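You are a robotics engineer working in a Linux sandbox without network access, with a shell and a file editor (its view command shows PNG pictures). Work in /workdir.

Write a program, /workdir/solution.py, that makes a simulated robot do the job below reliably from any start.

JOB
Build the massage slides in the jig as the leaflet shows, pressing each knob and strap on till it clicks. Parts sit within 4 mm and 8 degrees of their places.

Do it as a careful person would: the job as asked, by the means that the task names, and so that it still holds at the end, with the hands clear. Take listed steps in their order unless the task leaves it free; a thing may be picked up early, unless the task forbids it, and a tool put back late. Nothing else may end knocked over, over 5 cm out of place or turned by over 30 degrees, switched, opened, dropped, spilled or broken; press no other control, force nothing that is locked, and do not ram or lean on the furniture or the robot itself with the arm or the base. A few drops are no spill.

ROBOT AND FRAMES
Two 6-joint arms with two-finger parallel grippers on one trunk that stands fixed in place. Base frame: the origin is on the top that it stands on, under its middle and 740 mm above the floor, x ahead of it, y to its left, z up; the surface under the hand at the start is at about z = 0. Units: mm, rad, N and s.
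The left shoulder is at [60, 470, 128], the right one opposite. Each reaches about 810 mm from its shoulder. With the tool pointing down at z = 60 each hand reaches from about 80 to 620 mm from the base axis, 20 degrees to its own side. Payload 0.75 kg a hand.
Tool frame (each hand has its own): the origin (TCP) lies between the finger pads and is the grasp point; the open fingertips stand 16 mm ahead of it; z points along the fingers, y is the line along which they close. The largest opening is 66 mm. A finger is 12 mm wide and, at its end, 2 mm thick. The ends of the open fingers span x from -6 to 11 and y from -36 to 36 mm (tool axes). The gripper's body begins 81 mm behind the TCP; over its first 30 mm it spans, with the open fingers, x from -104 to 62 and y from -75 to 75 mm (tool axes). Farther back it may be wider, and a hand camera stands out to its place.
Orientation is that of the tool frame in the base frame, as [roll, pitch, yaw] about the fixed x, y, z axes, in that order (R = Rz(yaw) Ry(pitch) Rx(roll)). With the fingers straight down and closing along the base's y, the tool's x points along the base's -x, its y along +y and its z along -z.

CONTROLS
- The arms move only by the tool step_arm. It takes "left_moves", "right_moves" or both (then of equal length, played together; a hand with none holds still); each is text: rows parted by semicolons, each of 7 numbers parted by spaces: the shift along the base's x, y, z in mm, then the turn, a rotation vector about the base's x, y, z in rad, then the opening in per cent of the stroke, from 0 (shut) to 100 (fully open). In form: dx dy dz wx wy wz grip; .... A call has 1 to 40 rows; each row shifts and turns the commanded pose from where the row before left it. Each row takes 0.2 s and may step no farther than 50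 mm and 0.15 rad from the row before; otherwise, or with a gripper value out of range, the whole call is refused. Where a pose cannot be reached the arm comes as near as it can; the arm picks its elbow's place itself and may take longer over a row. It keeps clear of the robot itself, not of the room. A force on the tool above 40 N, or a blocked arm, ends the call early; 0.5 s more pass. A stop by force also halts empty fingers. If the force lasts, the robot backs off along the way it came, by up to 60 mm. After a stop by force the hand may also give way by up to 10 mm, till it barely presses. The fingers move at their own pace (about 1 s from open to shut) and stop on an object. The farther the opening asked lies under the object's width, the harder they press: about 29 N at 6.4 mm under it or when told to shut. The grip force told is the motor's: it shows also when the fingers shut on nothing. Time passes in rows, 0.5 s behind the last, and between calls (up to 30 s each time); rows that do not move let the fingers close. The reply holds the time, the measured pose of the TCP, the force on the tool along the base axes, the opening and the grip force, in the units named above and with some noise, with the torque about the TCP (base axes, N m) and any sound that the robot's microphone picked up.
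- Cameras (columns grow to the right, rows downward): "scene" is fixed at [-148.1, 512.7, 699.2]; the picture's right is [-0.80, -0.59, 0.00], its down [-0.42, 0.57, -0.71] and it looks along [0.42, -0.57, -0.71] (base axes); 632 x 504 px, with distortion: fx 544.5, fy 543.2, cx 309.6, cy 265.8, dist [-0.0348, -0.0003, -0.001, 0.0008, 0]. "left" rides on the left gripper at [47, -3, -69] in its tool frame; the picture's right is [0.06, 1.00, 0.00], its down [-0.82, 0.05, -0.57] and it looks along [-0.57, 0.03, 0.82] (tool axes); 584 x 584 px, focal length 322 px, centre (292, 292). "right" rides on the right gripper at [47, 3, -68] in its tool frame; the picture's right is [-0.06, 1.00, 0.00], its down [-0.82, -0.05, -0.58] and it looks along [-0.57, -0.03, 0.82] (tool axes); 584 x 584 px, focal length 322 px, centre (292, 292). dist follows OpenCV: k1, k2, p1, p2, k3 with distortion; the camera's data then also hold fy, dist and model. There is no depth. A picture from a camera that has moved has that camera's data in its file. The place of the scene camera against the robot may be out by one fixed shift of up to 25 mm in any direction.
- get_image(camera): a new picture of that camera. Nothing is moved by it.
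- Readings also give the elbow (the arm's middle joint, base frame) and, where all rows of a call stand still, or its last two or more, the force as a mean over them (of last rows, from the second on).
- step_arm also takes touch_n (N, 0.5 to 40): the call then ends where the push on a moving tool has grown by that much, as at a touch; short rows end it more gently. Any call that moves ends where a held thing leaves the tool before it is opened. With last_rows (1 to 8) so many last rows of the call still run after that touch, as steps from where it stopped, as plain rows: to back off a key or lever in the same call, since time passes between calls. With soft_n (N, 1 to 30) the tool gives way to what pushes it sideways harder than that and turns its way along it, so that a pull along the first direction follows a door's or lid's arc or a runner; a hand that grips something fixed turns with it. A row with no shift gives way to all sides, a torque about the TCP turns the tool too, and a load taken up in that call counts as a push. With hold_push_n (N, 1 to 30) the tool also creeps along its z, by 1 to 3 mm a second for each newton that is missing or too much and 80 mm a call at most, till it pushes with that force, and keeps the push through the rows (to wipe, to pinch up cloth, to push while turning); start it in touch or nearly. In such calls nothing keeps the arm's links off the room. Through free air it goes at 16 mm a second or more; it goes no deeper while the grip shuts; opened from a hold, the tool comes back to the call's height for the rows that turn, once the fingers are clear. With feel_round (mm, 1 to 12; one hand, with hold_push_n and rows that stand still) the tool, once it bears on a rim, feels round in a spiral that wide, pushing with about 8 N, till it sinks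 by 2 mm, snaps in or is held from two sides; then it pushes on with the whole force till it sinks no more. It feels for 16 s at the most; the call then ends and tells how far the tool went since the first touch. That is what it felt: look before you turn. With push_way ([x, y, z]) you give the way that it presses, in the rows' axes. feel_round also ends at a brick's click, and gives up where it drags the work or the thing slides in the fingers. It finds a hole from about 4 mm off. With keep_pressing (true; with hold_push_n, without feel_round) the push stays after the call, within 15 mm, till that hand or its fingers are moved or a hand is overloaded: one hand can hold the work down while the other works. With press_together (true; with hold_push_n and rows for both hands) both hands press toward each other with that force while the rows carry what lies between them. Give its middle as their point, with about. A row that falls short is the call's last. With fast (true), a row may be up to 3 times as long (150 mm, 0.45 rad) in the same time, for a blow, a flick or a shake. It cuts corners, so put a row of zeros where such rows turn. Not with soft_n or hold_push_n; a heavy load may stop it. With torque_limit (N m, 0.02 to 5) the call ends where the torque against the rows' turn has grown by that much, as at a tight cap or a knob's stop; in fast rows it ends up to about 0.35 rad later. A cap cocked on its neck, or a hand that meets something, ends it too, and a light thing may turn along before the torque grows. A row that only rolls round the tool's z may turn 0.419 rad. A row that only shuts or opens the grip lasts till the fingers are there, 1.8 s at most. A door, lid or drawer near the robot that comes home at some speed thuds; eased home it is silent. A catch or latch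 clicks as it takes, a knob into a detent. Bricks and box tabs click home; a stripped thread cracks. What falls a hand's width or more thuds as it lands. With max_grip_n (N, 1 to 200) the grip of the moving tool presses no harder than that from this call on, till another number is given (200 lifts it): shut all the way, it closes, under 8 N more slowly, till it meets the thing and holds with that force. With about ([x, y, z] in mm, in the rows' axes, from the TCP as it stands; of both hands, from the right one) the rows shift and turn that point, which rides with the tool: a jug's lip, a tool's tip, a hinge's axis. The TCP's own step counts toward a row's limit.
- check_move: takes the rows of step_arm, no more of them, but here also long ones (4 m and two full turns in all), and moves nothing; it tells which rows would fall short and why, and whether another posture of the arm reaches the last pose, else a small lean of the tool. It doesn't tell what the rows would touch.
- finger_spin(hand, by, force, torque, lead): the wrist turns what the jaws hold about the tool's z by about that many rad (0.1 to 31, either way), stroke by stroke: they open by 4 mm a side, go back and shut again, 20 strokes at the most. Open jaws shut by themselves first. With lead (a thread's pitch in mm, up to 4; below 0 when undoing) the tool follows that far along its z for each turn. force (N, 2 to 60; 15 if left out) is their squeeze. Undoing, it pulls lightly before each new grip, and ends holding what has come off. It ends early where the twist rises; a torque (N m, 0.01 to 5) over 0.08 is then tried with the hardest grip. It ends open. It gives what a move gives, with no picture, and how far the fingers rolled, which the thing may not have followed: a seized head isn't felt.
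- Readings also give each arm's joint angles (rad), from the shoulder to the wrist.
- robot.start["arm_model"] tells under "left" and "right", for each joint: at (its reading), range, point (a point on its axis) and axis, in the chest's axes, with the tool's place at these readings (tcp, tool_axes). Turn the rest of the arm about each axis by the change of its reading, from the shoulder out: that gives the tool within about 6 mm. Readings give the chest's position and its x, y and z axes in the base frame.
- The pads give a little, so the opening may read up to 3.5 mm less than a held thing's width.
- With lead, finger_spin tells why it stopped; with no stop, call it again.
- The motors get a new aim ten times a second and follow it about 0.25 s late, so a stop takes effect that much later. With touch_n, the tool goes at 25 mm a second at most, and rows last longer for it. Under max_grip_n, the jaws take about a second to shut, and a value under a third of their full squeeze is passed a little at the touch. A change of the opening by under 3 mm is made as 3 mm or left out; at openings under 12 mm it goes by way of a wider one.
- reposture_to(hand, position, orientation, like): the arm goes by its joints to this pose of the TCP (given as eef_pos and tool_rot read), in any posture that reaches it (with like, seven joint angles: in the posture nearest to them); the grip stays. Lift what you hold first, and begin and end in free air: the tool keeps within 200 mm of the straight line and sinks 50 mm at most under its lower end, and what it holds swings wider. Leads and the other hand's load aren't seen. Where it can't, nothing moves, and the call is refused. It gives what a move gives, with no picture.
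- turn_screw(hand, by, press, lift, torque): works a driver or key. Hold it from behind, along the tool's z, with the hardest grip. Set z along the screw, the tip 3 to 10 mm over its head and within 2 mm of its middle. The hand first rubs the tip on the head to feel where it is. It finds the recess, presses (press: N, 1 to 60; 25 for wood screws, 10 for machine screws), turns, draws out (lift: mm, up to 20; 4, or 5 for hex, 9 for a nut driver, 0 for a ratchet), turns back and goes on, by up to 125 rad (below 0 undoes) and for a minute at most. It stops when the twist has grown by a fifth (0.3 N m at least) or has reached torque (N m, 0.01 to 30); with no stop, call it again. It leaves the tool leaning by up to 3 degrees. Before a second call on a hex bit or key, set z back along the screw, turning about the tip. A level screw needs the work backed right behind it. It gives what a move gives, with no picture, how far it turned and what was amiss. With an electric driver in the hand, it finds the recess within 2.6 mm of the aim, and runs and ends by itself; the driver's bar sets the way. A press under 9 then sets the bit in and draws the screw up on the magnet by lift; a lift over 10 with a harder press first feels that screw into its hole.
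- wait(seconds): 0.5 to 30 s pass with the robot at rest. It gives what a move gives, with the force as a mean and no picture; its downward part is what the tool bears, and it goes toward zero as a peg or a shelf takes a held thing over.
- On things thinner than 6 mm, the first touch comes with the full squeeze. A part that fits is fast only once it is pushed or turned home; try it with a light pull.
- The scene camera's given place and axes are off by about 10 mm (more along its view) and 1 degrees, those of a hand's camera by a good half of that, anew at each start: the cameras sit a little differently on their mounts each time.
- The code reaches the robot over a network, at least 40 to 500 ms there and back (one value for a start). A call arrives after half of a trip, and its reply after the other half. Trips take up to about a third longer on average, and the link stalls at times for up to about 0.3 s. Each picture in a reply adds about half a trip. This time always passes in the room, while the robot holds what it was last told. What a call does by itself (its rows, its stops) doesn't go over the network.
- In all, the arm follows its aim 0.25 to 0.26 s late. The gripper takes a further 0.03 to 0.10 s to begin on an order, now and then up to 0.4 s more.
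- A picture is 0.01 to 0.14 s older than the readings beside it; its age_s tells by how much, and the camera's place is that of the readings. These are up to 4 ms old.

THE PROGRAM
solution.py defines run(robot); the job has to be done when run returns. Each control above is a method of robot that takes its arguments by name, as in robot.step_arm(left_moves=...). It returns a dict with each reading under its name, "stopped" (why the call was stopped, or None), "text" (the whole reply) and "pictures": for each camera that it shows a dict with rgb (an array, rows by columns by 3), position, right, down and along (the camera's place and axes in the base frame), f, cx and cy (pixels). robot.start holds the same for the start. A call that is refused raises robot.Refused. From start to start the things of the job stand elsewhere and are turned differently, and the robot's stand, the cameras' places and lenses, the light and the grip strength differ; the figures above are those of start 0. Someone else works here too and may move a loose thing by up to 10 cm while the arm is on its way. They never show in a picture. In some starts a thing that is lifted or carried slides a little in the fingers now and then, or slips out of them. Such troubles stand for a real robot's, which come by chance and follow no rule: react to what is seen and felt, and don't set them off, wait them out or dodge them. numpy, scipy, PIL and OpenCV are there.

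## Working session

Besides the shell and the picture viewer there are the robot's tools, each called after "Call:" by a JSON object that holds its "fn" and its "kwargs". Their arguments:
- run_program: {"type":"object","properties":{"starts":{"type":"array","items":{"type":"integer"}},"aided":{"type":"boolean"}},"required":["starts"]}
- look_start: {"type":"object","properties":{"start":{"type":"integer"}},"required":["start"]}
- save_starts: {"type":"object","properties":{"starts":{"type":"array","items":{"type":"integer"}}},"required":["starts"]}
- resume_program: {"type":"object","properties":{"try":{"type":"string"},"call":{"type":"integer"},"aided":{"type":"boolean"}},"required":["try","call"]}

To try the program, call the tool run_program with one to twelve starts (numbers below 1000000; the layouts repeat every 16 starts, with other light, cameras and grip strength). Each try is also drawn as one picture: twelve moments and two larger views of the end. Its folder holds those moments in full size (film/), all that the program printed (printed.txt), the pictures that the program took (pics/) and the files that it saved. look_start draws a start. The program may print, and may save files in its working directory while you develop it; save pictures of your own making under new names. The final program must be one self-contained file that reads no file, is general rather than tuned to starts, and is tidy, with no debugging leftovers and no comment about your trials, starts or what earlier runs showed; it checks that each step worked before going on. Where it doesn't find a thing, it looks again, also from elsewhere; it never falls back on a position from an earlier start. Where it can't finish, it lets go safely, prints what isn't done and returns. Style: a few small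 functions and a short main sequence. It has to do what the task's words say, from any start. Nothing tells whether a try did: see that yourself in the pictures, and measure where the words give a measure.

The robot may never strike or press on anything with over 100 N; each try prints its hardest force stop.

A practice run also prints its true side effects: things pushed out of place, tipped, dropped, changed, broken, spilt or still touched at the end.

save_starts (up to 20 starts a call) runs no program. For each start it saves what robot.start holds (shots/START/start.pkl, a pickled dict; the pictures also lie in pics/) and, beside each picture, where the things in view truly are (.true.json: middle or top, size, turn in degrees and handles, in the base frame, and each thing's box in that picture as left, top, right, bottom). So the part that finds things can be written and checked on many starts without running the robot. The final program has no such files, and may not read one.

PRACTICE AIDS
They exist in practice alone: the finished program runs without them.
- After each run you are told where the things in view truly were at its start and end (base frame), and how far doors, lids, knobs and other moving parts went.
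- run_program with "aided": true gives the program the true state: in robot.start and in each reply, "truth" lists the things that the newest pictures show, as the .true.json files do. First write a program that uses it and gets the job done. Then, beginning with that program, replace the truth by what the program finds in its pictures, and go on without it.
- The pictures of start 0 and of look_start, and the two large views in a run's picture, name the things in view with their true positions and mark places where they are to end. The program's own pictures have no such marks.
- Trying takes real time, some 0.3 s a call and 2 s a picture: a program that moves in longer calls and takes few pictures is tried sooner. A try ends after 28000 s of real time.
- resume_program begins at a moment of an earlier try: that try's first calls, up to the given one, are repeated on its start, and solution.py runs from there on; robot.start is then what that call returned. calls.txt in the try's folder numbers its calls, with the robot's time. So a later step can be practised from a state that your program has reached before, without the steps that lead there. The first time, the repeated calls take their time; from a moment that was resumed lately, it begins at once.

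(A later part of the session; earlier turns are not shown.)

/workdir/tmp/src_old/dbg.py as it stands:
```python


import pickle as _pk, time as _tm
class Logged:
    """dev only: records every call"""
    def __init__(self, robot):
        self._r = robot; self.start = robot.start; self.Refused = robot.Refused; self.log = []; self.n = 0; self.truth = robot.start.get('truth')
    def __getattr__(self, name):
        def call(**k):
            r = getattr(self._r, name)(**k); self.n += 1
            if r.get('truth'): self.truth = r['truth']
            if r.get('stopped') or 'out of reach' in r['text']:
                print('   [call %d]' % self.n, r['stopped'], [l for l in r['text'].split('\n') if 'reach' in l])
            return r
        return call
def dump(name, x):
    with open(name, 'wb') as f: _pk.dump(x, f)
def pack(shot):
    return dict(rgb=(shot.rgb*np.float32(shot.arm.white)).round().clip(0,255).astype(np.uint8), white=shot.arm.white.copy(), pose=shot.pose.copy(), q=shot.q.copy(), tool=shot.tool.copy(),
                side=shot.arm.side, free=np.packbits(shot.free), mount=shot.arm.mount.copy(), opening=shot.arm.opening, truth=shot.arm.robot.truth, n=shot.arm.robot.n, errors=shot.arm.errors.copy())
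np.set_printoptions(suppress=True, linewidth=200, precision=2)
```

```bash
cd /workdir; cat src/kinds.py src/calib.py src/plan.py
```

```text
# A Rest is a way in which a loose part lies on a level: its pose there, the pattern that it shows, the turns to try.
# A Grip is a tool pose in the part's frame, with the width held, the opening to come with, a cost, and whether
# the part can be put in its place by it.
# A Kind tells how many of a part there are, how it looks (solid, marks, rests; the grid to search on, the share of
# marks that must agree, how far a fit may turn it), what room it takes (bounds, balls) and how it is handled
# (symmetries, grips, the heights over its place from which to look, and the one at which it begins to go in).
Rest = namedtuple('Rest', 'pose probes yaws')
Grip = namedtuple('Grip', 'pose width opening cost final', defaults=(True,))
Kind = namedtuple('Kind', 'name count solid marks rests cell least sway bounds balls symmetries grips hovers entry',
                  defaults=(None,) * 5)


def turns(count, span=2 * np.pi):
    return np.arange(count) * span / count


def fingertips_at(point, R):
    return frame(point, R) @ frame((-2.5, 0, -16))


def outline_marks(solid, weights):
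    return lambda shot, T, rough=False: [(*solid.contour(shot, T), weights, False)]


def sole_kind(foot):
    slots = joined([along_loop(box_loop(s * SLOT_X, SLOT_Y, SLOT_HALF), 2.5) for s in (-1, 1)])
    rings = joined([circle(x * MIRROR[foot], y, RING_RADIUS[colour]) for x, y, colour in PEGS])
    lines = joined([along_loop(sole_loop(foot), 3), rings])
    edge = along_loop(sole_loop(foot, 2.7, -1), 3)

    def marks(shot, T, rough=False):
        if rough:
            return [(*far_side(shot, T, *edge), WARM, False), (*slots, DARK, False)]
        return [(*lines, BRIGHT, True), (*slots, DARK, False)]

    probes = [('tan', sole_loop(foot, -4), 2), ('tan', sole_loop(foot, 14), -2), ('tan', slots[0] * (0.97, 1, 1), -0.5),
              ('tan', rings[0], 0.5)]
    grips = [Grip(fingertips_at((0.5 * MIRROR[foot], -42, -12 + 5 * abs(lean)), tool_down(way * np.pi / 2, lean)),
                  57.5, FULL_OPENING, 6 * abs(lean) + 0.5 * (way < 0)) for way in (1, -1) for lean in (0, -0.25, -0.5)]
    balls = [(x, y, -10, r) for x, y, r in ((0, -105, 16), (-18, -85, 13), (18, -85, 13), (0, -30, 13), (-33, 25, 13),
                                            (33, 25, 13), (-33, 75, 13), (33, 75, 13), (0, 108, 13))]
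    rest = Rest(frame((0, 0, SOLE_HEIGHT)), [(t, moved(p, z=SOLE_HEIGHT), w) for t, p, w in probes], turns(72))
    solid = Solid([sole_loop(foot, 2.8, z) * (width, 1, 1) for width, z in ((0, 0), (1, 0), (1, -SOLE_HEIGHT), (0, -SOLE_HEIGHT))])
    return Kind(foot + ' sole', 1, solid, marks, [rest], 4, 0.7, 0.1, ((-46, -121, -22), (46, 121, 0)), balls,
                frame()[None], grips, (70, 14), 7)


def knob_kind(colour, count, radius, height):
    dome = np.linspace(0, np.pi / 2, 5)
    profile = [(0, 0), (radius - 0.8, 0), (radius, 0.8),
               *zip(radius * np.cos(dome) ** 1.1, height * (0.63 + 0.37 * np.sin(dome) ** 1.1))]
    solid = Solid([moved(circle(0, 0, r, 20)[0], z=z) for r, z in profile], 1.5)
    probes = [(colour, moved(circle(0, 0, 0.5 * radius)[0], z=0.8 * height), 1),
              (colour, moved(circle(0, 0, radius + 8)[0], z=0.5 * height), -1)]
    grips = [Grip(fingertips_at((0, 0, 3 + 5 * abs(lean)), tool_down(0, lean)), 2 * radius, 2 * radius + 13,
                  12 * lean ** 2) for lean in (0, -0.2, -0.4, -0.55)]
    return Kind(colour + ' knob', count, solid, outline_marks(solid, ANY_CHANGE), [Rest(frame(), probes, [0])], 2, 0.65, 1e-4,
                ((-radius + 1, -radius + 1, 0), (radius - 1, radius - 1, height)), [(0, 0, height / 2, radius)],
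                frame(R=rot(Z, turns(24))), grips, (28, 12), 7)


# A strap as it stands in a sole: its tabs reach down from the origin, which lies in the sole's top face.
TAB_LENGTH, STRAP_HALF, STRAP_TOP = 13.0, 25.8, 56.0
ARCH = np.array([(37.3, 0), (37.0, 12.9), (36.0, 23.0), (34.1, 31.3), (31.4, 37.8), (28.2, 43.1), (24.4, 47.0),
                 (20.3, 49.9), (15.3, 52.0), (9.1, 53.3), (0, 53.7)])
ARCH = np.vstack([ARCH, ARCH[-2::-1] * (-1, 1)])


def strap_kind():
    d = np.gradient(ARCH, axis=0)
    outward = d[:, ::-1] * (1, -1) / norm(d)[:, None]
    tab = [(36.5, z, 1, 0, thick, wide) for z, thick, wide in ((-13, 0, 0), (-13, 1.6, 19), (-11.5, 1.9, 19.35), (0, 1.9, 19.35))]
    cuts = (tab + [(*p, *n, 2.3, STRAP_HALF) for p, n in zip(ARCH, outward)]
            + [(-x, z, -1, 0, thick, wide) for x, z, _, _, thick, wide in tab[::-1]])
    solid = Solid([[(x + i * thick * nx, j * wide, z + i * thick * nz) for i, j in ((1, 1), (1, -1), (-1, -1), (-1, 1))]
                   for x, z, nx, nz, thick, wide in cuts])

    def wall(grow, y):
        p = np.vstack([ARCH + grow * outward] + [[(s * (36.5 + grow), z)] for s in (-1, 1) for z in (-10, -4, 6)])
        return np.insert(p, 1, y, axis=1)

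    def across(x, z, half):
        return np.array([(s * x, y, z) for s in (-1, 1) for y in np.linspace(-half, half, 7)])

    lying = frame((0, 22, STRAP_HALF), rot(X, np.pi / 2))
    standing = frame((0, 0, TAB_LENGTH))
    mouth = np.array([(x, 0, z) for x in (-15, 0, 15) for z in (-25, -10, 5, 20)])
    shows = [(lying, [(wall(0, y), 1) for y in (-20, 0, 22)] + [(wall(16, y), -0.8) for y in (-26, 26)]
              + [(moved(mouth, y=y), -0.5) for y in (-26, 26)], turns(36)),
             (standing, [(across(x, z, 20), 1) for x, z in ((36, -6), (36, 25), (22, 50), (7, 54))]
              + [(along_loop(box_loop(0, 0, (55, 42), z), 10)[0], -1.5) for z in (-13, 50)], turns(18, np.pi))]
    rests = [Rest(T, [('dark', apply(T, p), w) for p, w in probes], yaws) for T, probes, yaws in shows]

    grips = [Grip(fingertips_at((0, 0, 44 + 5 * abs(lean)), tool_down(0, lean)), 2 * STRAP_HALF, FULL_OPENING,
                  12 * lean ** 2) for lean in (0, -0.2, -0.4)]
    edge_on = rot(X, -np.pi / 2)
    for i, way, lean in product((1, 3, 6, 10, 14, 17, 19), (1, -1), (0, -0.35, -0.7)):
        along = np.arctan2(-d[i, 1] * way, d[i, 0] * way)
        grips.append(Grip(fingertips_at((ARCH[i, 0], 11, ARCH[i, 1]), edge_on @ tool_down(along, lean)), 4.6, 30, 1, False))
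    for side, (yaw, lean) in product((-1, 1), ((np.pi / 2, -0.9), (np.pi / 2, -0.75), (-np.pi / 2, 0.6), (-np.pi / 2, 0.75))):
        grips.append(Grip(fingertips_at((37.1 * side, 11, 2), edge_on @ tool_down(yaw, lean)), 4.6, 24, 1, False))
    balls = [(x, y, z, 12) for x, z in ((-33, -1), (33, -1), (-23, 40), (23, 40)) for y in (-14, 14)]
    return Kind('strap', 2, solid, outline_marks(solid, DARK), rests, 3, 0.87, 0.05,
                ((-40, -26, -TAB_LENGTH), (40, 26, STRAP_TOP)), balls, frame(R=rot(Z, turns(2))), grips, (32, 18), TAB_LENGTH)


def tray_kind(half=(104, 56), floor=4.0):
    probes = [('tray', along_loop(box_loop(0, 0, np.add(half, grow), floor), 6)[0], weight)
              for grow, weight in ((-9, 1), (9, -1))]
    edge = along_loop(box_loop(0, 0, half, 2), 5)
    return Kind('tray', 2, slab((-half[0], -half[1], -floor), (*half, 0)),
                lambda shot, T, rough=False: [(*far_side(shot, T, *edge), DARK, False)],
                [Rest(frame((0, 0, floor)), probes, turns(36, np.pi))], 5, 0.5, 0.01, ((-half[0], -half[1], -floor), (*half, 0)))


def slab(low, high):
    middle, half = np.add(low, high) / 2, np.subtract(high, low) / 2
    return Solid([box_loop(*middle[:2], half[:2] * k, z) for k, z in ((0, low[2]), (1, low[2]), (1, high[2]), (0, high[2]))])


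SOLES = {foot: sole_kind(foot) for foot in MIRROR}
KNOBS = {'red': knob_kind('red', 6, 11.8, 16.3), 'green': knob_kind('green', 6, 9.85, 14.6),
         'white': knob_kind('white', 4, 8.15, 14.1)}
STRAP, TRAY = strap_kind(), tray_kind()
JIG = Kind('jig', 1, None, jig_marks, None, 5, 0.6, 0.02, ((-125, -135, -10), (125, 135, 7)))
LEAFLET = Kind('leaflet', 1, slab((-215, 0, -2), (215, 305, 0)), None, None, 5, 0.7, 0, ((-215, -150, -220), (215, 310, 0)))


def refit(shot, kind, T, shift=8.0):
    """The pose of a resting part that is thought to lie about at T."""
    reach = float(np.clip(shift * shot.f / norm(shot.pose[:3, 3] - T[:3, 3]), 4, 25))
    spin = 0.1 if kind.sway > 1e-3 else kind.sway
    rough = fit(shot, T, lambda s, P: kind.marks(s, P, True), (shift, shift, 1.5, 1e-3, 1e-3, spin), (reach, reach, reach / 2, 4))
    return fit(shot, rough.pose, kind.marks, (shift, shift, 2 + 60 * kind.sway, kind.sway, kind.sway, spin), (5, 4, 3, 2))


def agrees(found, kind):
    return found.share > kind.least and found.count > 25


def spot(shot, kind, near, spread, level=0.0):
    """Fits of the parts of a kind that a picture shows around a place, the best first."""
    found = []
    for rest in kind.rests:
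        probes = [(tone, moved(pts, z=level), weight) for tone, pts, weight in rest.probes]
        found += [refit(shot, kind, raised(T, level) @ rest.pose)
                  for score, T in search([shot], probes, near, spread, rest.yaws, kind.cell, kind.count) if score > 0.4]
    return sorted((f for f in found if agrees(f, kind)), key=lambda f: -f.count * f.share)


# ---------------------------------------------------------------- what the readings are out by

ERROR_SPREAD = np.array([0.03] * 6 + [1.0] * 3 + [0.008] * 3)
Sighting = namedtuple('Sighting', 'q seen weight level')


def note(shot, kind, T, level=np.nan):
    """Keep a good fit for the calibration: of the jig, or of a loose flat thing whose height `level` is known."""
    found = fit(shot, T, kind.marks, [15] * 3 + [0.06] * 3, (4, 3, 2))
    if found.share > 0.7 and found.count > 170:
        blur = 4 * inv(found.weight) + np.diag([0.5] * 3 + [0.003] * 3) ** 2
        shot.arm.sightings.append(Sighting(shot.q, inv(shot.pose) @ found.pose, blur, level))


def calibrate(arms, jig):
    """Set the arms' errors so that all sightings agree. Gives the jig's pose."""
    sets = []
    for arm in arms:
        if arm.sightings:
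            q, seen, blur, level = map(np.array, zip(*arm.sightings))
            loose = np.isfinite(level)
            blur[loose] += np.diag([1e6, 1e6, 0, 0, 0, 1e3])
            sets.append((arm, q, arm.mount @ seen, np.linalg.cholesky(inv(blur)), loose, np.where(loose, level, 0)))

    def jig_at(x):
        return frame((x[0], x[1], JIG_HEIGHT), rot(Z, x[2]))

    def misfit(x):
        out = []
        for (arm, q, seen, weight, loose, level), errors in zip(sets, x[3:].reshape(-1, 12)):
            T = arm.true_pose(q, errors) @ seen
            flat = frame(np.c_[T[:, :2, 3], level], rot(Z, yaw_of(T)))
            out += [np.einsum('ni,nij->nj', gap(T, np.where(loose[:, None, None], flat, jig_at(x))), weight).ravel(),
                    errors / ERROR_SPREAD]
        return np.concatenate(out)

    start = np.r_[jig[:2, 3], yaw_of(jig), np.ravel([s[0].errors for s in sets])]
    x = optimize.least_squares(misfit, start, loss='soft_l1', f_scale=2.0, x_scale='jac', max_nfev=25).x
    for (arm, *_), errors in zip(sets, x[3:].reshape(-1, 12)):
        arm.errors = errors
    LOG('  calibration', len(misfit(x)) // 6, abs(misfit(x)).max(), misfit(x).std())
    return jig_at(x)


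# ---------------------------------------------------------------- keeping clear of things

def box(T, low, high):
    return inv(T @ frame(np.add(low, high) / 2)), np.subtract(high, low) / 2


FIXTURES = [box(frame(), (-900, -1500, -100), (1500, 1500, 0)), box(frame(), (-45, -45, 0), (45, 45, 900))] + [
    box(frame(SHOULDER[side] * (1, 1, 0), rot(Z, a)), (-r, -r / 2.4, 0), (r, r / 2.4, height))
    for side in SHOULDER for a in np.radians([0, 45, 90, 135]) for r, height in ((105, 30), (70, 150))]


def hand_balls(opening):
    """The hand as balls: x, y, z in the tool frame, and radius."""
    y = opening / 2
    half = [(3, y + 2, 13, 3), (3, y + 6, 0, 8), (0, y + 12, -20, 14), (0, y + 20, -50, 22), (0, 55, -100, 25),
            (40, 30, -100, 22), (-84, 12, -105, 25)]
    return np.array(half + [(x, -y, z, r) for x, y, z, r in half] +
                    [(50, 0, -80, 14), (-45, 0, -100, 25), (-60, 0, -145, 40), (0, 0, -150, 45), (0, 0, -205, 48)])


def distance(pts, boxes):
    """Signed distance from points to the nearest box."""
    nearest = np.inf
    for B, half in boxes:
        d = abs(apply(B, pts)) - half
        nearest = np.minimum(nearest, norm(np.maximum(d, 0)) + np.minimum(d.max(-1), 0))
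    return nearest


def clearance(T, balls, boxes):
    return (distance(apply(T, balls[:, :3]), boxes) - balls[:, 3]).min(-1)


def route(arm, goal, balls, boxes):
    """The shortest way of the joints to a pose that keeps well clear, rising and drawing in as far as needed."""
    def drawn_back(T):
        inward = (SHOULDER[arm.side] - T[:3, 3]) * (1, 1, 0)
        reach = norm(inward)
        return [frame(inward / reach * min(d, max(0, reach - 260)) + (0, 0, min(up, max(0, 330 - T[2, 3])))) @ T
                for d, up in ((0, 0), (0, 40), (20, 90), (80, 30), (90, 140), (180, 230))]

    def cost(path):
        T = arm.true_pose(path)
        steps = norm(np.diff(T[:, :3, 3], axis=0, prepend=here[None, :3, 3])) + 5
        tight = np.maximum(0, 22 - clearance(T, balls, boxes)) / 5
        return (steps * (1 + tight ** 2 + 3000 * np.maximum(0, -arm.slack(T)))).sum()

    here = arm.pose
    return min((np.vstack([arm.line(here, a), arm.arc(a, b), arm.line(b, goal)])
                for a, b in product(drawn_back(here), drawn_back(goal))), key=cost)


def viewpoints(arm, point, distances, boxes):
    """The poses that the arm can take from which its camera sees a point well, and how far each leans."""
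    yaw, lean, away = np.array(list(product(np.radians(np.arange(-180, 180, 15)), np.radians(np.arange(-50, 21, 10)),
                                            distances))).T
    T = frame(point, tool_down(yaw, lean)) @ frame(-arm.mount[:3, 3] - away[:, None] * (-0.27, 0, 0.96))
    good = (arm.slack(T) > 0.06) & (clearance(T, hand_balls(FULL_OPENING), boxes) > 35)
    return T[good], abs(lean[good])


# ---------------------------------------------------------------- choosing arm, grip and way

BACK = frame((0, 0, -50))
Hop = namedtuple('Hop', 'arm grip local target last')


def grip_costs(arm, kind, poses, boxes):
    """For each pose of a part and each grip: the cost of the best of the grip's symmetric forms, and which that is."""
    T = poses[:, None, None] @ kind.symmetries @ np.array([grip.pose for grip in kind.grips])[:, None]
    q = arm.joints(T)
    slack = np.min([arm.slack(P) for P in (T, T @ BACK, raised(T, 45))], 0)
    cost = np.where(slack > 0, 0.2 * abs(q[..., 5]) + 0.5 * abs(q[..., 3]) + 10 * np.maximum(0, 0.15 - slack), np.inf)
    for i, grip in enumerate(kind.grips):
        reached = np.isfinite(cost[:, i])
        room = np.min([clearance(P, hand_balls(grip.opening), boxes) for P in (T[:, i][reached], T[:, i][reached] @ BACK)], 0)
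        cost[:, i][reached] += np.where(room > -2, grip.cost + np.maximum(0, 2 - room), np.inf)
    return cost.min(2), cost.argmin(2)


def first_hop(arms, kind, start, goal, stops, boxes):
    """The first move on the cheapest way of a part from start to goal, on which it may be set down at `stops`."""
    poses = np.array([start, goal, *stops])
    cost, form = (np.hstack(x) for x in zip(*(grip_costs(arm, kind, poses, boxes) for arm in arms)))
    to_go = np.where([grip.final for _ in arms for grip in kind.grips], cost[1], np.inf)
    target = np.ones(len(to_go), int)
    for _ in range(4 if len(stops) else 0):
        by_stop = cost[2:] + (cost[2:] + to_go).min(1, keepdims=True) + 5
        target = np.where(by_stop.min(0) < to_go, by_stop.argmin(0) + 2, target)
        to_go = np.minimum(to_go, by_stop.min(0))
    best = (cost[0] + to_go).argmin()
    LOG('  plan', kind.name, len(stops), 'cost', cost[0, best], to_go[best], 'grip', divmod(best, len(kind.grips)), 'to', target[best], poses[target[best]][:3, 3], np.degrees(yaw_of(poses[target[best]])))
    if np.isfinite(cost[0, best] + to_go[best]):
        arm, grip = arms[best // len(kind.grips)], kind.grips[best % len(kind.grips)]
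        here, there = kind.symmetries[form[[0, target[best]], best]]
        return Hop(arm, grip, here @ grip.pose, poses[target[best]] @ there @ inv(here), target[best] == 1)
```

```bash
cd /workdir; cat src/world.py
```

```text
# ---------------------------------------------------------------- the bench

SURVEY = [(170, 690, 0), (300, 660, 0), (260, 420, 0), (400, 480, -0.2), (400, 200, -0.2), (300, 170, 0), (170, 200, 0)]
UPRIGHT_YAWS = np.radians(np.arange(-130, -49, 4))
WORK_AREA = np.array([(25, -690), (720, 560)])      # x in the base frame, y counted from the jig


class Thing:
    """Something on the table: where it was last seen, and whether it is in its place."""

    def __init__(self, kind, pose):
        self.kind, self.pose, self.placed = kind, pose, False

    @property
    def at(self):
        return apply(self.pose, np.mean(self.kind.bounds, 0))

    @property
    def box(self):
        return box(self.pose, *self.kind.bounds)


class Bench:
    """The two arms and all that is known about the table."""

    def __init__(self, robot):
        self.arms = [Arm(robot, side) for side in SHOULDER]
        self.jig = self.working = None
        self.things, self.shots, self.misses = [], [], []
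        self.dice = np.random.default_rng(0)

    def all(self, *kinds):
        return [t for t in self.things if any(t.kind is kind for kind in kinds)]

    def obstacles(self, but=None):
        return FIXTURES + [t.box for t in self.things if t is not but]

    def in_work_area(self, pts):
        p = pts[..., :2] - (0, self.jig.at[1])
        return ((p > WORK_AREA[0]) & (p < WORK_AREA[1])).all(-1)

    def level_at(self, point):
        """The height of whatever a small part would lie on there."""
        under = [t.pose[2, 3] for t in self.all(JIG, TRAY, *SOLES.values())
                 if (abs(apply(inv(t.pose), point)[:2]) < t.kind.bounds[1][:2]).all()]
        return round(max(under, default=0))

    def go(self, arm, goal, within=6.0, load=None):
        """Take one arm to a pose, with the other one out of its way. `load` is the part that it holds."""
        if self.working not in (None, arm):
            self.park(self.working)
        self.working = arm
        balls = hand_balls(max(arm.opening, arm.grip))
        if load:
            carried = np.array(load.kind.balls, float)
            carried[:, :3] = apply(inv(arm.pose) @ load.pose, carried[:, :3])
            balls = np.vstack([balls, carried])
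        arm.run(route(arm, goal, balls, self.obstacles(load)), within)

    def park(self, arm):
        self.go(arm, frame((280, -MIRROR[arm.side] * 620, 320), tool_down(0)), 20)
        self.working = None

    def look_from(self, arm, T):
        arm.grip = FULL_OPENING
        self.go(arm, T, 12)
        return arm.look()

    def look_at(self, point):
        """A picture of a place, from one of the easier viewpoints."""
        choices = []
        for arm in self.arms:
            views, lean = viewpoints(arm, point, (240, 300), self.obstacles())
            cost = 3 * lean + abs(arm.joints(views)) @ (0, 0, 0, 1, 0, 0.4) + 0.6 * (arm is not self.working)
            choices += zip(cost + self.dice.random(len(cost)), [arm] * len(cost), views)
        if choices:
            return self.look_from(*min(choices, key=lambda c: c[0])[1:])

    def collect(self, kind, sights):
        """Add the parts of a kind that are new in some pictures. `sights` holds (picture, place, spread)."""
        fits = []
        for shot, near, spread in sights:
            levels = {self.level_at(near + (x, y, 0)) for x, y in product(np.linspace(-spread, spread, 9), repeat=2)}
            for level in levels if kind.cell < 4 else [0]:
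                fits += [f for f in spot(shot.without(self.all(kind, LEAFLET)), kind, near, spread, level)
                         if kind.cell >= 4 or self.level_at(Thing(kind, f.pose).at) == level]
        for found in sorted(fits, key=lambda f: -f.count * f.share ** 3):
            new = Thing(kind, found.pose)
            taken = FIXTURES[1:] + [t.box for t in self.all(kind)]
            doubts = sum(k is kind and norm(place - new.at) < 15 for k, place in self.misses)
            if len(self.all(kind)) < kind.count and self.in_work_area(new.at) and distance(new.at, taken) > 5 and doubts < 2:
                self.things.append(new)
                LOG('  found', kind.name, new.at, found.share, found.count, 'truth', near_truth(new))

    def hunt(self, kinds, hints):
        """Look at the hinted places, then at ever farther ones, until no part of those kinds is missing."""
        grid = [np.array((x, y + self.jig.at[1], 0)) for x in (100, 250, 400, 550) for y in range(-600, 501, 180)]
        grid.sort(key=lambda p: norm(p - hints).min())
        for point in 2 * [*hints, *hints, *grid]:
            missing = [kind for kind in kinds if len(self.all(kind)) < kind.count]
            if not missing:
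                return
            LOG('  hunt', [k.name for k in missing], point)
            shot = self.look_at(point)
            for kind in missing if shot else []:
                self.collect(kind, [(shot, point, 170)])
        raise Trouble('a %s was not found' % missing[0].name)

    def lose(self, thing):
        self.things.remove(thing)
        self.misses.append((thing.kind, thing.at))

    def survey(self):
        self.park(self.arms[1])
        self.shots = []
        for arm in self.arms:
            shots = [self.look_from(arm, frame((x, -MIRROR[arm.side] * y, 330), tool_down(0, lean))) for x, y, lean in SURVEY]
            arm.learn_camera(shots)
            self.shots += shots

    def recalibrate(self):
        self.jig.pose = calibrate(self.arms, self.jig.pose)
        for shot in self.shots:
            shot.develop()

    def find_jig(self):
        fits = [f for shot in self.shots for f in spot_jig(shot, (330, 0), 520)]
        if not fits:
            raise Trouble('the jig was not found')
        self.jig = Thing(JIG, max(fits, key=lambda f: f.count).pose)
        self.things = [self.jig]
        for found in fits:
            if norm(found.pose[:3, 3] - self.jig.at) < 150:
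                note(found.shot, JIG, found.pose)
        for shot, kind in product(self.shots, SOLES.values()):
            for found in spot(shot, kind, *sight_of(shot)[1:]):
                note(shot, kind, found.pose, SOLE_HEIGHT)
        self.recalibrate()

    def find_leaflet(self):
        shots = [s for s in self.shots if np.isnan([seen.level for seen in s.arm.sightings]).any()]
        score, T = search(shots, LEAFLET_PROBES, apply(self.jig.pose, (0, 220, 0)), 170, UPRIGHT_YAWS, 5)[0]
        best = max((fit(s, T, leaflet_marks, [15, 15, 3, 0.01, 0.01, 0.06], (10, 8, 5, 3, 2)) for s in shots),
                   key=lambda f: f.count * f.share)
        self.things.append(Thing(LEAFLET, (best.pose if agrees(best, LEAFLET) else T) @ LEAFLET_FACE))

    def calibrate_on(self, arm, thing, count):
        """Look at the jig or a sole from postures that differ as much as they can."""
        views, lean = viewpoints(arm, thing.at, (240, 320, 420), self.obstacles())
        q = arm.joints(views)
        easy = (abs(q[:, 5]) < 2.0) & (abs(q[:, 3]) < 0.7) & (views[:, 2, 3] < 330)
        views, q, lean = views[easy], q[easy], lean[easy]
        taken, picks = [s.q for s in arm.sightings] or [arm.q], []
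        for _ in range(min(count, len(views))):
            picks.append((norm((q[:, None] - taken) * (2, 2, 2, 1.5, 1, 0.6)).min(1) - lean).argmax())
            taken.append(q[picks[-1]])
        for i in sorted(picks, key=lambda i: q[i, 5]):
            shot = self.look_from(arm, views[i])
            self.shots.append(shot)
            for found in spot_jig(shot, thing.at, 100) if thing is self.jig else spot(shot, thing.kind, thing.at, 140):
                note(shot, thing.kind, found.pose, np.nan if thing is self.jig else SOLE_HEIGHT)
        self.recalibrate()
        LOG('calibrated', arm.side, thing.kind.name, len(picks), len(arm.sightings), self.jig.pose[:2, 3], np.degrees(arm.errors[:6]), arm.errors[6:9], np.degrees(arm.errors[9:]))

    def take_stock(self, kinds):
        """Find the large parts anew, in the pictures so far and, if need be, in more."""
        self.things = self.all(JIG, LEAFLET)
        for kind in kinds:
            self.collect(kind, [sight_of(shot) for shot in self.shots])
        self.hunt(kinds, apply(self.jig.pose, [(400, 0, 0), (-400, 0, 0)]))

    def get_to_know(self):
        self.survey()
        self.find_jig()
        self.find_leaflet()
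        self.take_stock(SOLES.values())
        for arm in self.arms[::-1]:
            self.calibrate_on(arm, self.jig, 5)
            self.calibrate_on(arm, min(self.all(*SOLES.values()), key=lambda t: norm(t.at - SHOULDER[arm.side])), 3)
        self.take_stock([*SOLES.values(), TRAY, STRAP])
        self.hunt(KNOBS.values(), np.array([t.at for t in self.all(TRAY)]))

    def free_stops(self, thing):
        """Poses in which a part could be laid down on the bare table."""
        kind, boxes = thing.kind, self.obstacles(thing)[1:]
        spots = [(x, y + self.jig.at[1], 0) for x in range(70, 480, 40) for y in range(-600, 501, 40)]
        yaws = turns(1 if len(kind.symmetries) > 2 else 12)
        poses = np.concatenate([frame(np.array(spots)[:, None], rot(Z, yaws)).reshape(-1, 4, 4) @ rest.pose for rest in kind.rests])
        balls = np.array(kind.balls, float)
        poses = poses[self.in_work_area(apply(poses, balls[:, :3]) - (25, 0, 0)).all(1)]
        poses = poses[clearance(poses, balls, [box(frame(), (0, 0, 0), (1, 1, 1))] + boxes) > 22]
        return self.dice.permutation(poses)[:700]


def sight_of(shot):
    """A picture with the place that it shows best, and how far round it."""
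    return shot, shot.on_plane(shot.centre * (1, 0.65), 0), int(shot.pose[2, 3])


def spot_jig(shot, near, spread):
    score, T = search([shot], JIG_PROBES, near, spread, UPRIGHT_YAWS, JIG.cell)[0]
    found = score > 0.2 and fit(shot, raised(T, JIG_HEIGHT), jig_marks, [15] * 3 + [0.06] * 3, (10, 10, 6, 4, 3, 2))
    return [found] if found and found.share > 0.7 else []
```

```bash
cd /workdir; cat src/work.py src/dbg.py src/cfg.py; cat tmp/lib.py tmp/v.py
```

```text
# ---------------------------------------------------------------- handling a part

class Errand:
    """One arm takes a part and brings it to its place, or to a stop on the way there."""

    def __init__(self, bench, thing, hop):
        self.bench, self.thing, self.hop = bench, thing, hop
        self.arm, self.kind, self.held = hop.arm, thing.kind, None

    def others(self, *but):
        """The parts that may hide something in a picture."""
        return [t for t in self.bench.all(STRAP, *KNOBS.values(), *SOLES.values()) if t not in but]

    def find_lying(self, shot, shift):
        """Bring the part's pose up to date. Gives the shift and turn from where it was thought to be."""
        shot = shot.without([t for t in self.others(self.thing) if t.at[2] > self.thing.at[2] - 12])
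        found = refit(shot, self.kind, self.thing.pose, shift)
        LOG('  lying', self.kind.name, found.share, found.count, gap(self.thing.pose, found.pose), 'truth', near_truth(Thing(self.kind, found.pose))); KEEP(shot, 'lying', self.kind, found.pose)
        if not agrees(found, self.kind):
            self.bench.lose(self.thing)
            raise Trouble('the %s is not where it was' % self.kind.name)
        change, self.thing.pose = gap(self.thing.pose, found.pose), found.pose
        return change

    def find_held(self):
        """Take a picture, and measure in it how the part sits in the fingers."""
        shot = self.arm.look()
        squash = (min(1, (self.arm.opening + 1) / self.hop.grip.width) if 'sole' in self.kind.name else 1, 1, 1)
        sway = self.kind.sway

        def marks(s, T):
            return [(pts * squash, tangents * squash, *look) for pts, tangents, *look in self.kind.marks(s, T)]

        found = fit(shot, shot.tool @ self.held, marks, (3, 1.5, 2.5, sway, 2 * sway, sway), (16, 12, 8, 5, 3, 2), shot.tool[:3, :3])
        LOG('  held', found.share, found.count, gap(self.held, inv(shot.tool) @ found.pose), (inv(shot.tool) @ found.pose)[:3, 3], 'open', self.arm.opening); KEEP(shot, 'held', self.kind, found.pose)
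        if found.share < 0.6 or found.count < 20:
            raise Trouble('the %s does not sit well in the fingers' % self.kind.name)
        self.held, self.thing.pose = inv(shot.tool) @ found.pose, found.pose
        return shot

    def holds(self):
        return self.arm.grip == 0 and self.arm.opening > max(0.8, 0.6 * self.hop.grip.width - 3)

    def take(self):
        arm, thing, local = self.arm, self.thing, self.hop.local
        arm.grip = self.hop.grip.opening
        self.bench.go(arm, thing.pose @ local @ BACK, 3)
        change = self.find_lying(arm.look(), 8)
        if norm(change[:3]) > 15 or norm(change[3:]) > 0.2:
            raise Trouble('the %s has been moved' % self.kind.name)
        arm.move(thing.pose @ local @ frame((0, 0, -22)), 2)
        arm.move(thing.pose @ local, 1.2)
        self.held = inv(arm.pose) @ thing.pose
        arm.set_grip(0)
        LOG('  gripped', arm.opening, arm.force, gap(thing.pose @ local, arm.pose))
        if not self.holds():
            raise Trouble('the fingers shut beside the %s' % self.kind.name)
        arm.move(raised(arm.pose, 40), 6)
        self.find_held()

    def carry_over(self, pose, height):
        self.thing.pose = self.arm.pose @ self.held
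        self.bench.go(self.arm, raised(pose, height) @ inv(self.held), 2.5, self.thing)

    def lower(self, pose, heights):
        """Go down in short steps, each of which makes up for the error of the one before."""
        for height in heights:
            if not self.arm.follow(self.arm.line(self.arm.pose, raised(pose, height) @ inv(self.held))[-1:], height > self.kind.entry):
                raise Trouble('the %s was stopped on its way down' % self.kind.name)
            LOG('   down', height, (self.arm.pose @ self.held)[:3, 3] - pose[:3, 3], self.arm.force)

    def release(self):
        """Open the fingers and draw back. Gives a picture from there."""
        self.thing.pose = self.arm.pose @ self.held
        self.arm.set_grip(self.hop.grip.opening)
        self.arm.move(self.arm.pose @ BACK, 8)
        return self.arm.look()

    def set_down(self, pose):
        self.carry_over(pose, 35)
        self.find_held()
        self.lower(pose, (15, 8, 3, 0, -2))
        self.find_lying(self.release(), 8)

    def align(self, base, seat):
        """Hover ever lower over the part's place, measuring both in each picture. Gives the part's goal."""
        form = inv(base.pose @ seat) @ self.hop.target
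        form = min(self.kind.symmetries, key=lambda S: norm(gap(form, S)[3:]))
        for i, height in enumerate(self.kind.hovers):
            if i:
                self.arm.move(raised(base.pose @ seat @ form, height) @ inv(self.held), 1.5)
            else:
                self.carry_over(base.pose @ seat @ form, height)
            shot = self.find_held().without([t for t in self.others(base) if t.at[2] > base.at[2]])
            found = fit(shot, base.pose, base.kind.marks, [3] * 3 + [0.015] * 3, (12, 8, 5, 3, 2))
            LOG('  base', found.share, found.count, gap(base.pose, found.pose)); KEEP(shot, 'base', base.kind, found.pose)
            if agrees(found, base.kind):
                base.pose = found.pose
            elif base is not self.bench.jig:
                raise Trouble('the %s is not seen under the %s' % (base.kind.name, self.kind.name))
        return base.pose @ seat @ form

    def press(self, goal):
        """Push the part on until it clicks; where it stands on a rim, let the hand feel for the way in."""
        arm, entry = self.arm, self.kind.entry
        self.lower(goal, (entry + 2.5, entry + 0.5, entry - 2.5, entry / 3, 0))
        arm.heard = ''
        for force in (8, 6, 6, 6, 6):
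            arm.push(force)
            off = (arm.pose @ self.held)[:3, 3] - goal[:3, 3]
            LOG('   push', off, arm.force)
            if 'snap' in arm.heard or off[2] > entry - 2.5:
                break
        if 'snap' not in arm.heard:
            arm.send([], hold=5, hold_push_n=28, feel_round=3, push_way=[0, 0, -1])
            LOG('   felt', (arm.pose @ self.held)[:3, 3] - goal[:3, 3], arm.force)
        return 'snap' in arm.heard

    def put_in_place(self, base, seat):
        for _ in range(3):
            goal = self.align(base, seat)
            if base is self.bench.jig:
                self.lower(goal, (10, 7.5, 4, 0, -3))
                return self.check_seated(goal, seat)
            if self.press(goal):
                KEEP(self.arm.look(), 'seated', self.kind, goal, base=base.pose, held=self.held, seat=seat, basekind=base.kind.name)
                self.release()
                self.thing.pose, self.thing.placed = goal, True
                return
            self.arm.move(raised(self.arm.pose, 25), 6)
        raise Trouble('the %s did not click' % self.kind.name)

    def check_seated(self, goal, seat):
        shot = self.release()
        self.thing.pose = goal
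        self.find_lying(shot, 4)
        jig = fit(shot.without(self.others()), self.bench.jig.pose, jig_marks, [3] * 3 + [0.015] * 3, (8, 5, 3, 2))
        off = gap(jig.pose @ seat, self.thing.pose)
        LOG('  seated', jig.share, jig.count, off)
        if norm(off[:2]) > 3.2 or off[2] > 2.5 or norm(off[3:]) > 0.035:
            raise Trouble('the %s does not lie flat in its pocket' % self.kind.name)
        self.thing.placed = True

    def give_up(self, origin):
        """After trouble: lay a part that is still held back where it came from; else open and draw back."""
        if self.holds():
            self.arm.move(raised(self.arm.pose, 20), 8)
            self.carry_over(origin, 35)
            self.lower(origin, (15, 8, 3, 0))
            self.release()
        elif self.arm.grip == 0:
            self.release()
            self.bench.lose(self.thing)


def choose(bench, kind, goal, later):
    """The loose part to use for a goal, so that those for the later goals have the shortest ways, too."""
    if len(bench.all(kind)) < kind.count:
        bench.hunt([kind], np.array([[place for k, place in bench.misses if k is kind][-1] * (1, 1, 0)]))
    loose = [t for t in bench.all(kind) if not t.placed]
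    ways = [[norm(t.at - T[:3, 3]) ** 2 for t in loose] for T in (goal, *later)]
    return loose[optimize.linear_sum_assignment(ways)[1][0]]


def install(bench, kind, base, seat, later=()):
    """Bring a part of a kind to its seat on a base, in as many moves and attempts as that takes."""
    for _ in range(12):
        thing = choose(bench, kind, base.pose @ seat, later)
        task = (bench.arms, kind, thing.pose, base.pose @ seat)
        hop = first_hop(*task, [], bench.obstacles(thing)) or first_hop(*task, bench.free_stops(thing), bench.obstacles(thing))
        if not hop:
            raise Trouble('no way was found for the %s' % kind.name)
        errand, origin = Errand(bench, thing, hop), thing.pose
        try:
            errand.take()
            if hop.last:
                errand.put_in_place(base, seat)
                return thing
            errand.set_down(hop.target)
        except Trouble as why:
            LOG('TROUBLE', why)
            errand.give_up(origin)
    raise Trouble('a %s could not be put in its place' % kind.name)


def build(bench):
    bench.get_to_know()
    soles = {foot: install(bench, kind, bench.jig, frame((POCKET_X * MIRROR[foot], 0, SOLE_HEIGHT)))
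             for foot, kind in SOLES.items()}
    steps = [(kind, [(soles[foot], frame((x * MIRROR[foot], y, 0))) for foot in soles for x, y, c in PEGS if c == colour])
             for colour, kind in KNOBS.items()] + [(STRAP, [(sole, frame((0, SLOT_Y, 0))) for sole in soles.values()])]
    for kind, seats in steps[SKIP:]:
        for i, (sole, seat) in enumerate(seats):
            install(bench, kind, sole, seat, [s.pose @ T for s, T in seats[i + 1:]])
            LOG('DONE', kind.name, i)


import pickle as _pk, time as _tm, traceback as _tb
np.set_printoptions(suppress=True, linewidth=220, precision=2)
class Logged:
    """dev only: records every call"""
    me = None
    def __init__(self, robot):
        self._r = robot; self.start = robot.start; self.Refused = robot.Refused; self.n = 0; self.truth = robot.start.get('truth'); Logged.me = self; self.last = robot.start
    def __getattr__(self, name):
        def call(**k):
            r = getattr(self._r, name)(**k); self.n += 1
            if r.get('truth'): self.truth = r['truth']
            if name != 'get_image': self.last = r
            lines = [l[:200] for l in r['text'].split('\n') if l and 'joints allow' not in l and not l.startswith(('left_', 'right_', 'chest', 'clock', 'stops so far'))]
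            if name == 'get_image': lines = [l for l in lines if 'heard' in l]
            if lines: LOG('   said:', lines)
            return r
        return call
_log = open('log.txt', 'w'); _t0 = _tm.time(); _kept = open('kept.pkl', 'wb')
def LOG(*a):
    print('[%d %ds]' % (Logged.me.n, _tm.time() - _t0), *[round(float(x), 2) if isinstance(x, (float, np.floating)) else x for x in a], file=_log, flush=True)
def dump(name, x):
    with open(name, 'wb') as f: _pk.dump(x, f)
def KEEP(shot, tag, kind, pose, **k):
    a = shot.arm
    _pk.dump(dict(jpg=cv2.imencode('.jpg', shot.raw, [1, 97])[1], white=a.white.copy(), q=shot.q.copy(), side=a.side, mount=a.mount.copy(), opening=shot.opening, truth=a.robot.truth, n=a.robot.n, errors=a.errors.copy(), tag=tag, kind=kind.name, pose=pose, free=cv2.imencode('.png', shot.free)[1], **k), _kept); _kept.flush()
def near_truth(thing):
    c = [(np.array(t['centre']) - thing.at, t['tilt']) for t in (Logged.me.truth or []) if thing.kind.name.split()[0] in t['name'] and norm(np.array(t['centre']) - thing.at) < 60]
    return min(c, key=lambda x: norm(x[0])) if c else None
def run(robot):
    robot = Logged(robot)
    try:
        bench = Bench(robot)
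        build(bench)
        bench.park(bench.working)
        LOG('ALL DONE'); print('all done')
    except Exception as e:
        LOG(_tb.format_exc()); print(repr(e))
SKIP = 0
import sys,pickle,json,glob,time
for _p in ('kin','vis','models','arm','kinds','calib','plan'): exec(open('/workdir/src/%s.py'%_p).read())
np.set_printoptions(suppress=True,linewidth=200,precision=2)
def loadpic(path):
    p=json.load(open(path.replace('.png','.json'))); p['rgb']=cv2.imread(path)[...,::-1].copy(); return p
def save(name,rgb): cv2.imwrite('/workdir/tmp/'+name,np.clip(rgb,0,255).astype(np.uint8)[...,::-1])
def tile(ims,n):
    h=max(i.shape[0] for i in ims); w=max(i.shape[1] for i in ims)
    ims=[np.pad(i,((0,h-i.shape[0]),(0,w-i.shape[1]),(0,0))) for i in ims]
    ims+= [np.zeros_like(ims[0])]*(-len(ims)%n)
    return np.vstack([np.hstack(ims[i:i+n]) for i in range(0,len(ims),n)])
def fake_arm(d):
    a=Arm.__new__(Arm); a.side=d['side']; a.errors=d['errors'].copy(); a.mount=d['mount']; a.white=d['white']; a.opening=d['opening']; a.sag=np.zeros(6); a.sightings=[]; return a
def unpack(d,arm=None):
    a=arm or fake_arm(d); a.opening=d['opening']
    s=Shot(dict(rgb=d['rgb'],f=322.1,cx=292.,cy=292.),a,d['q']); s.truth=d['truth']; s.n=d['n']; s.side=d['side']; s.d=d
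    return s
def survey(n):
    D=pickle.load(open('/workdir/runs/%s_start%d/shots.pkl'%('008' if n<4 else '009',n),'rb'))
    arms={d['side']:fake_arm(d) for d in D}
    return [unpack(d,arms[d['side']]) for d in D],arms
def mosaic(shots,xr=(-50,800),yr=(-900,900),s=0.8,z=5):
    xs=np.arange(xr[1],xr[0],-1/s); ys=np.arange(yr[1],yr[0],-1/s)
    Y,X=np.meshgrid(ys,xs); P=np.stack([X,Y,0*X+z],-1)
    out=np.zeros(X.shape+(3,)); best=np.full(X.shape,1e9)
    for sh in shots:
        uv=sh.pixels(np.eye(4),P); ok=sh.at(sh.free,uv,cv2.BORDER_CONSTANT)>0
        d=np.linalg.norm(P-sh.pose[:3,3],axis=-1); ok&=(d<best)&(apply(inv(sh.pose),P)[...,2]>10)
        out[ok]=sh.at(sh.rgb,uv)[ok]; best[ok]=d[ok]
    return out.clip(0,255)
def draw(shot,T,marks,im=None,c=(0,255,0),k=1):
    im=cv2.resize(shot.rgb.clip(0,255).astype(np.uint8),None,fx=k,fy=k,interpolation=cv2.INTER_CUBIC) if im is None else im
    for m in marks(shot,T):
        if len(m[0]):
            for u in (shot.pixels(T,m[0])+.5)*k-.5: cv2.circle(im,tuple((u*4).round().astype(int).tolist()),2,c,-1,cv2.LINE_AA,2)
    return im
def crop(im,uv,r):
    u,v=int(uv[0]),int(uv[1]); im=np.pad(im,((r,r),(r,r),(0,0))); u=min(max(u,0),im.shape[1]-2*r); v=min(max(v,0),im.shape[0]-2*r); return im[v:v+2*r,u:u+2*r]
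def calibrated(n,verbose=False):
    S,arms=survey(n); best=(0,None); F=[]
    for i,s in enumerate(S):
        sc,T=search([s],JIG_PROBES,(330,0),520,np.radians(np.arange(-120,-59,5)),5)[0]
        if sc>.2:
            f=fit(s,raised(T,10),jig_marks,[15,15,15,.06,.06,.06],(10,10,6,4,3,2)); F.append(f); best=max(best,(sc,i,f.pose))
    for f in F:
        if norm(f.pose[:2,3]-best[2][:2,3])<150: note(f)
    jig=calibrate(arms.values(),best[2])
    for s in S: s.develop()
    return S,arms,jig
def load(run,name='shots.pkl'):
    D=pickle.load(open(glob.glob('/workdir/runs/%s*/'%run)[0]+name,'rb')); return [unpack(d) for d in D]
KINDS={k.name:k for k in [*SOLES.values(),*KNOBS.values(),STRAP,JIG,TRAY]}
def kept(run,test=lambda d:True):
    f=open(glob.glob('/workdir/runs/%s*/'%run)[0]+'kept.pkl','rb'); out=[]
    while True:
        try: d=pickle.load(f)
        except Exception: return out
        if test(d):
            d['rgb']=cv2.imdecode(d['jpg'],1); s=unpack(d); s.kind=KINDS[d['kind']]; s.T=d['pose']; s.tag=d['tag']; s.masked=copy(s); s.masked.free=cv2.imdecode(d['free'],0); out.append(s)
from lib import *
ns=[int(a) for a in sys.argv[2:] if a.isdigit()]; tags=[a for a in sys.argv[2:] if not a.isdigit() and a[0]!='-']
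S=kept(sys.argv[1],lambda d:d['n'] in ns and (d['tag'] in tags if tags else d['tag']!='base')); ims=[]
for s in S:
    im=draw(s,s.T,s.kind.marks) if '-p' not in sys.argv else s.rgb.clip(0,255).astype(np.uint8).copy()
    if '-z' in sys.argv: im=crop(draw(s,s.T,s.kind.marks,k=3),s.pixels(s.T,(0,0,5))*3,200)
    cv2.putText(im,'%d %s'%(s.n,s.tag),(5,20),0,0.7,(0,0,255),2); ims.append(im)
save('m.png',tile(ims,4 if '-z' in sys.argv else 3))
```

```bash
cd /workdir; ls runs; wc -l runs/015*/log.txt; grep -n "DONE red knob 0" runs/015*/log.txt
```

```text
002_start1
003_start0
004_start0
006_start9
007_start5
008_start0
008_start1
008_start2
008_start3
009_start10
009_start11
009_start12
009_start13
009_start14
009_start15
009_start4
009_start5
009_start6
009_start7
009_start8
009_start9
010_start5
010_start9
011_start9
012_start9
013_start15
013_start9
014_start9
015_start9
479 runs/015_start9/log.txt
94:[187 275s] DONE red knob 0
```

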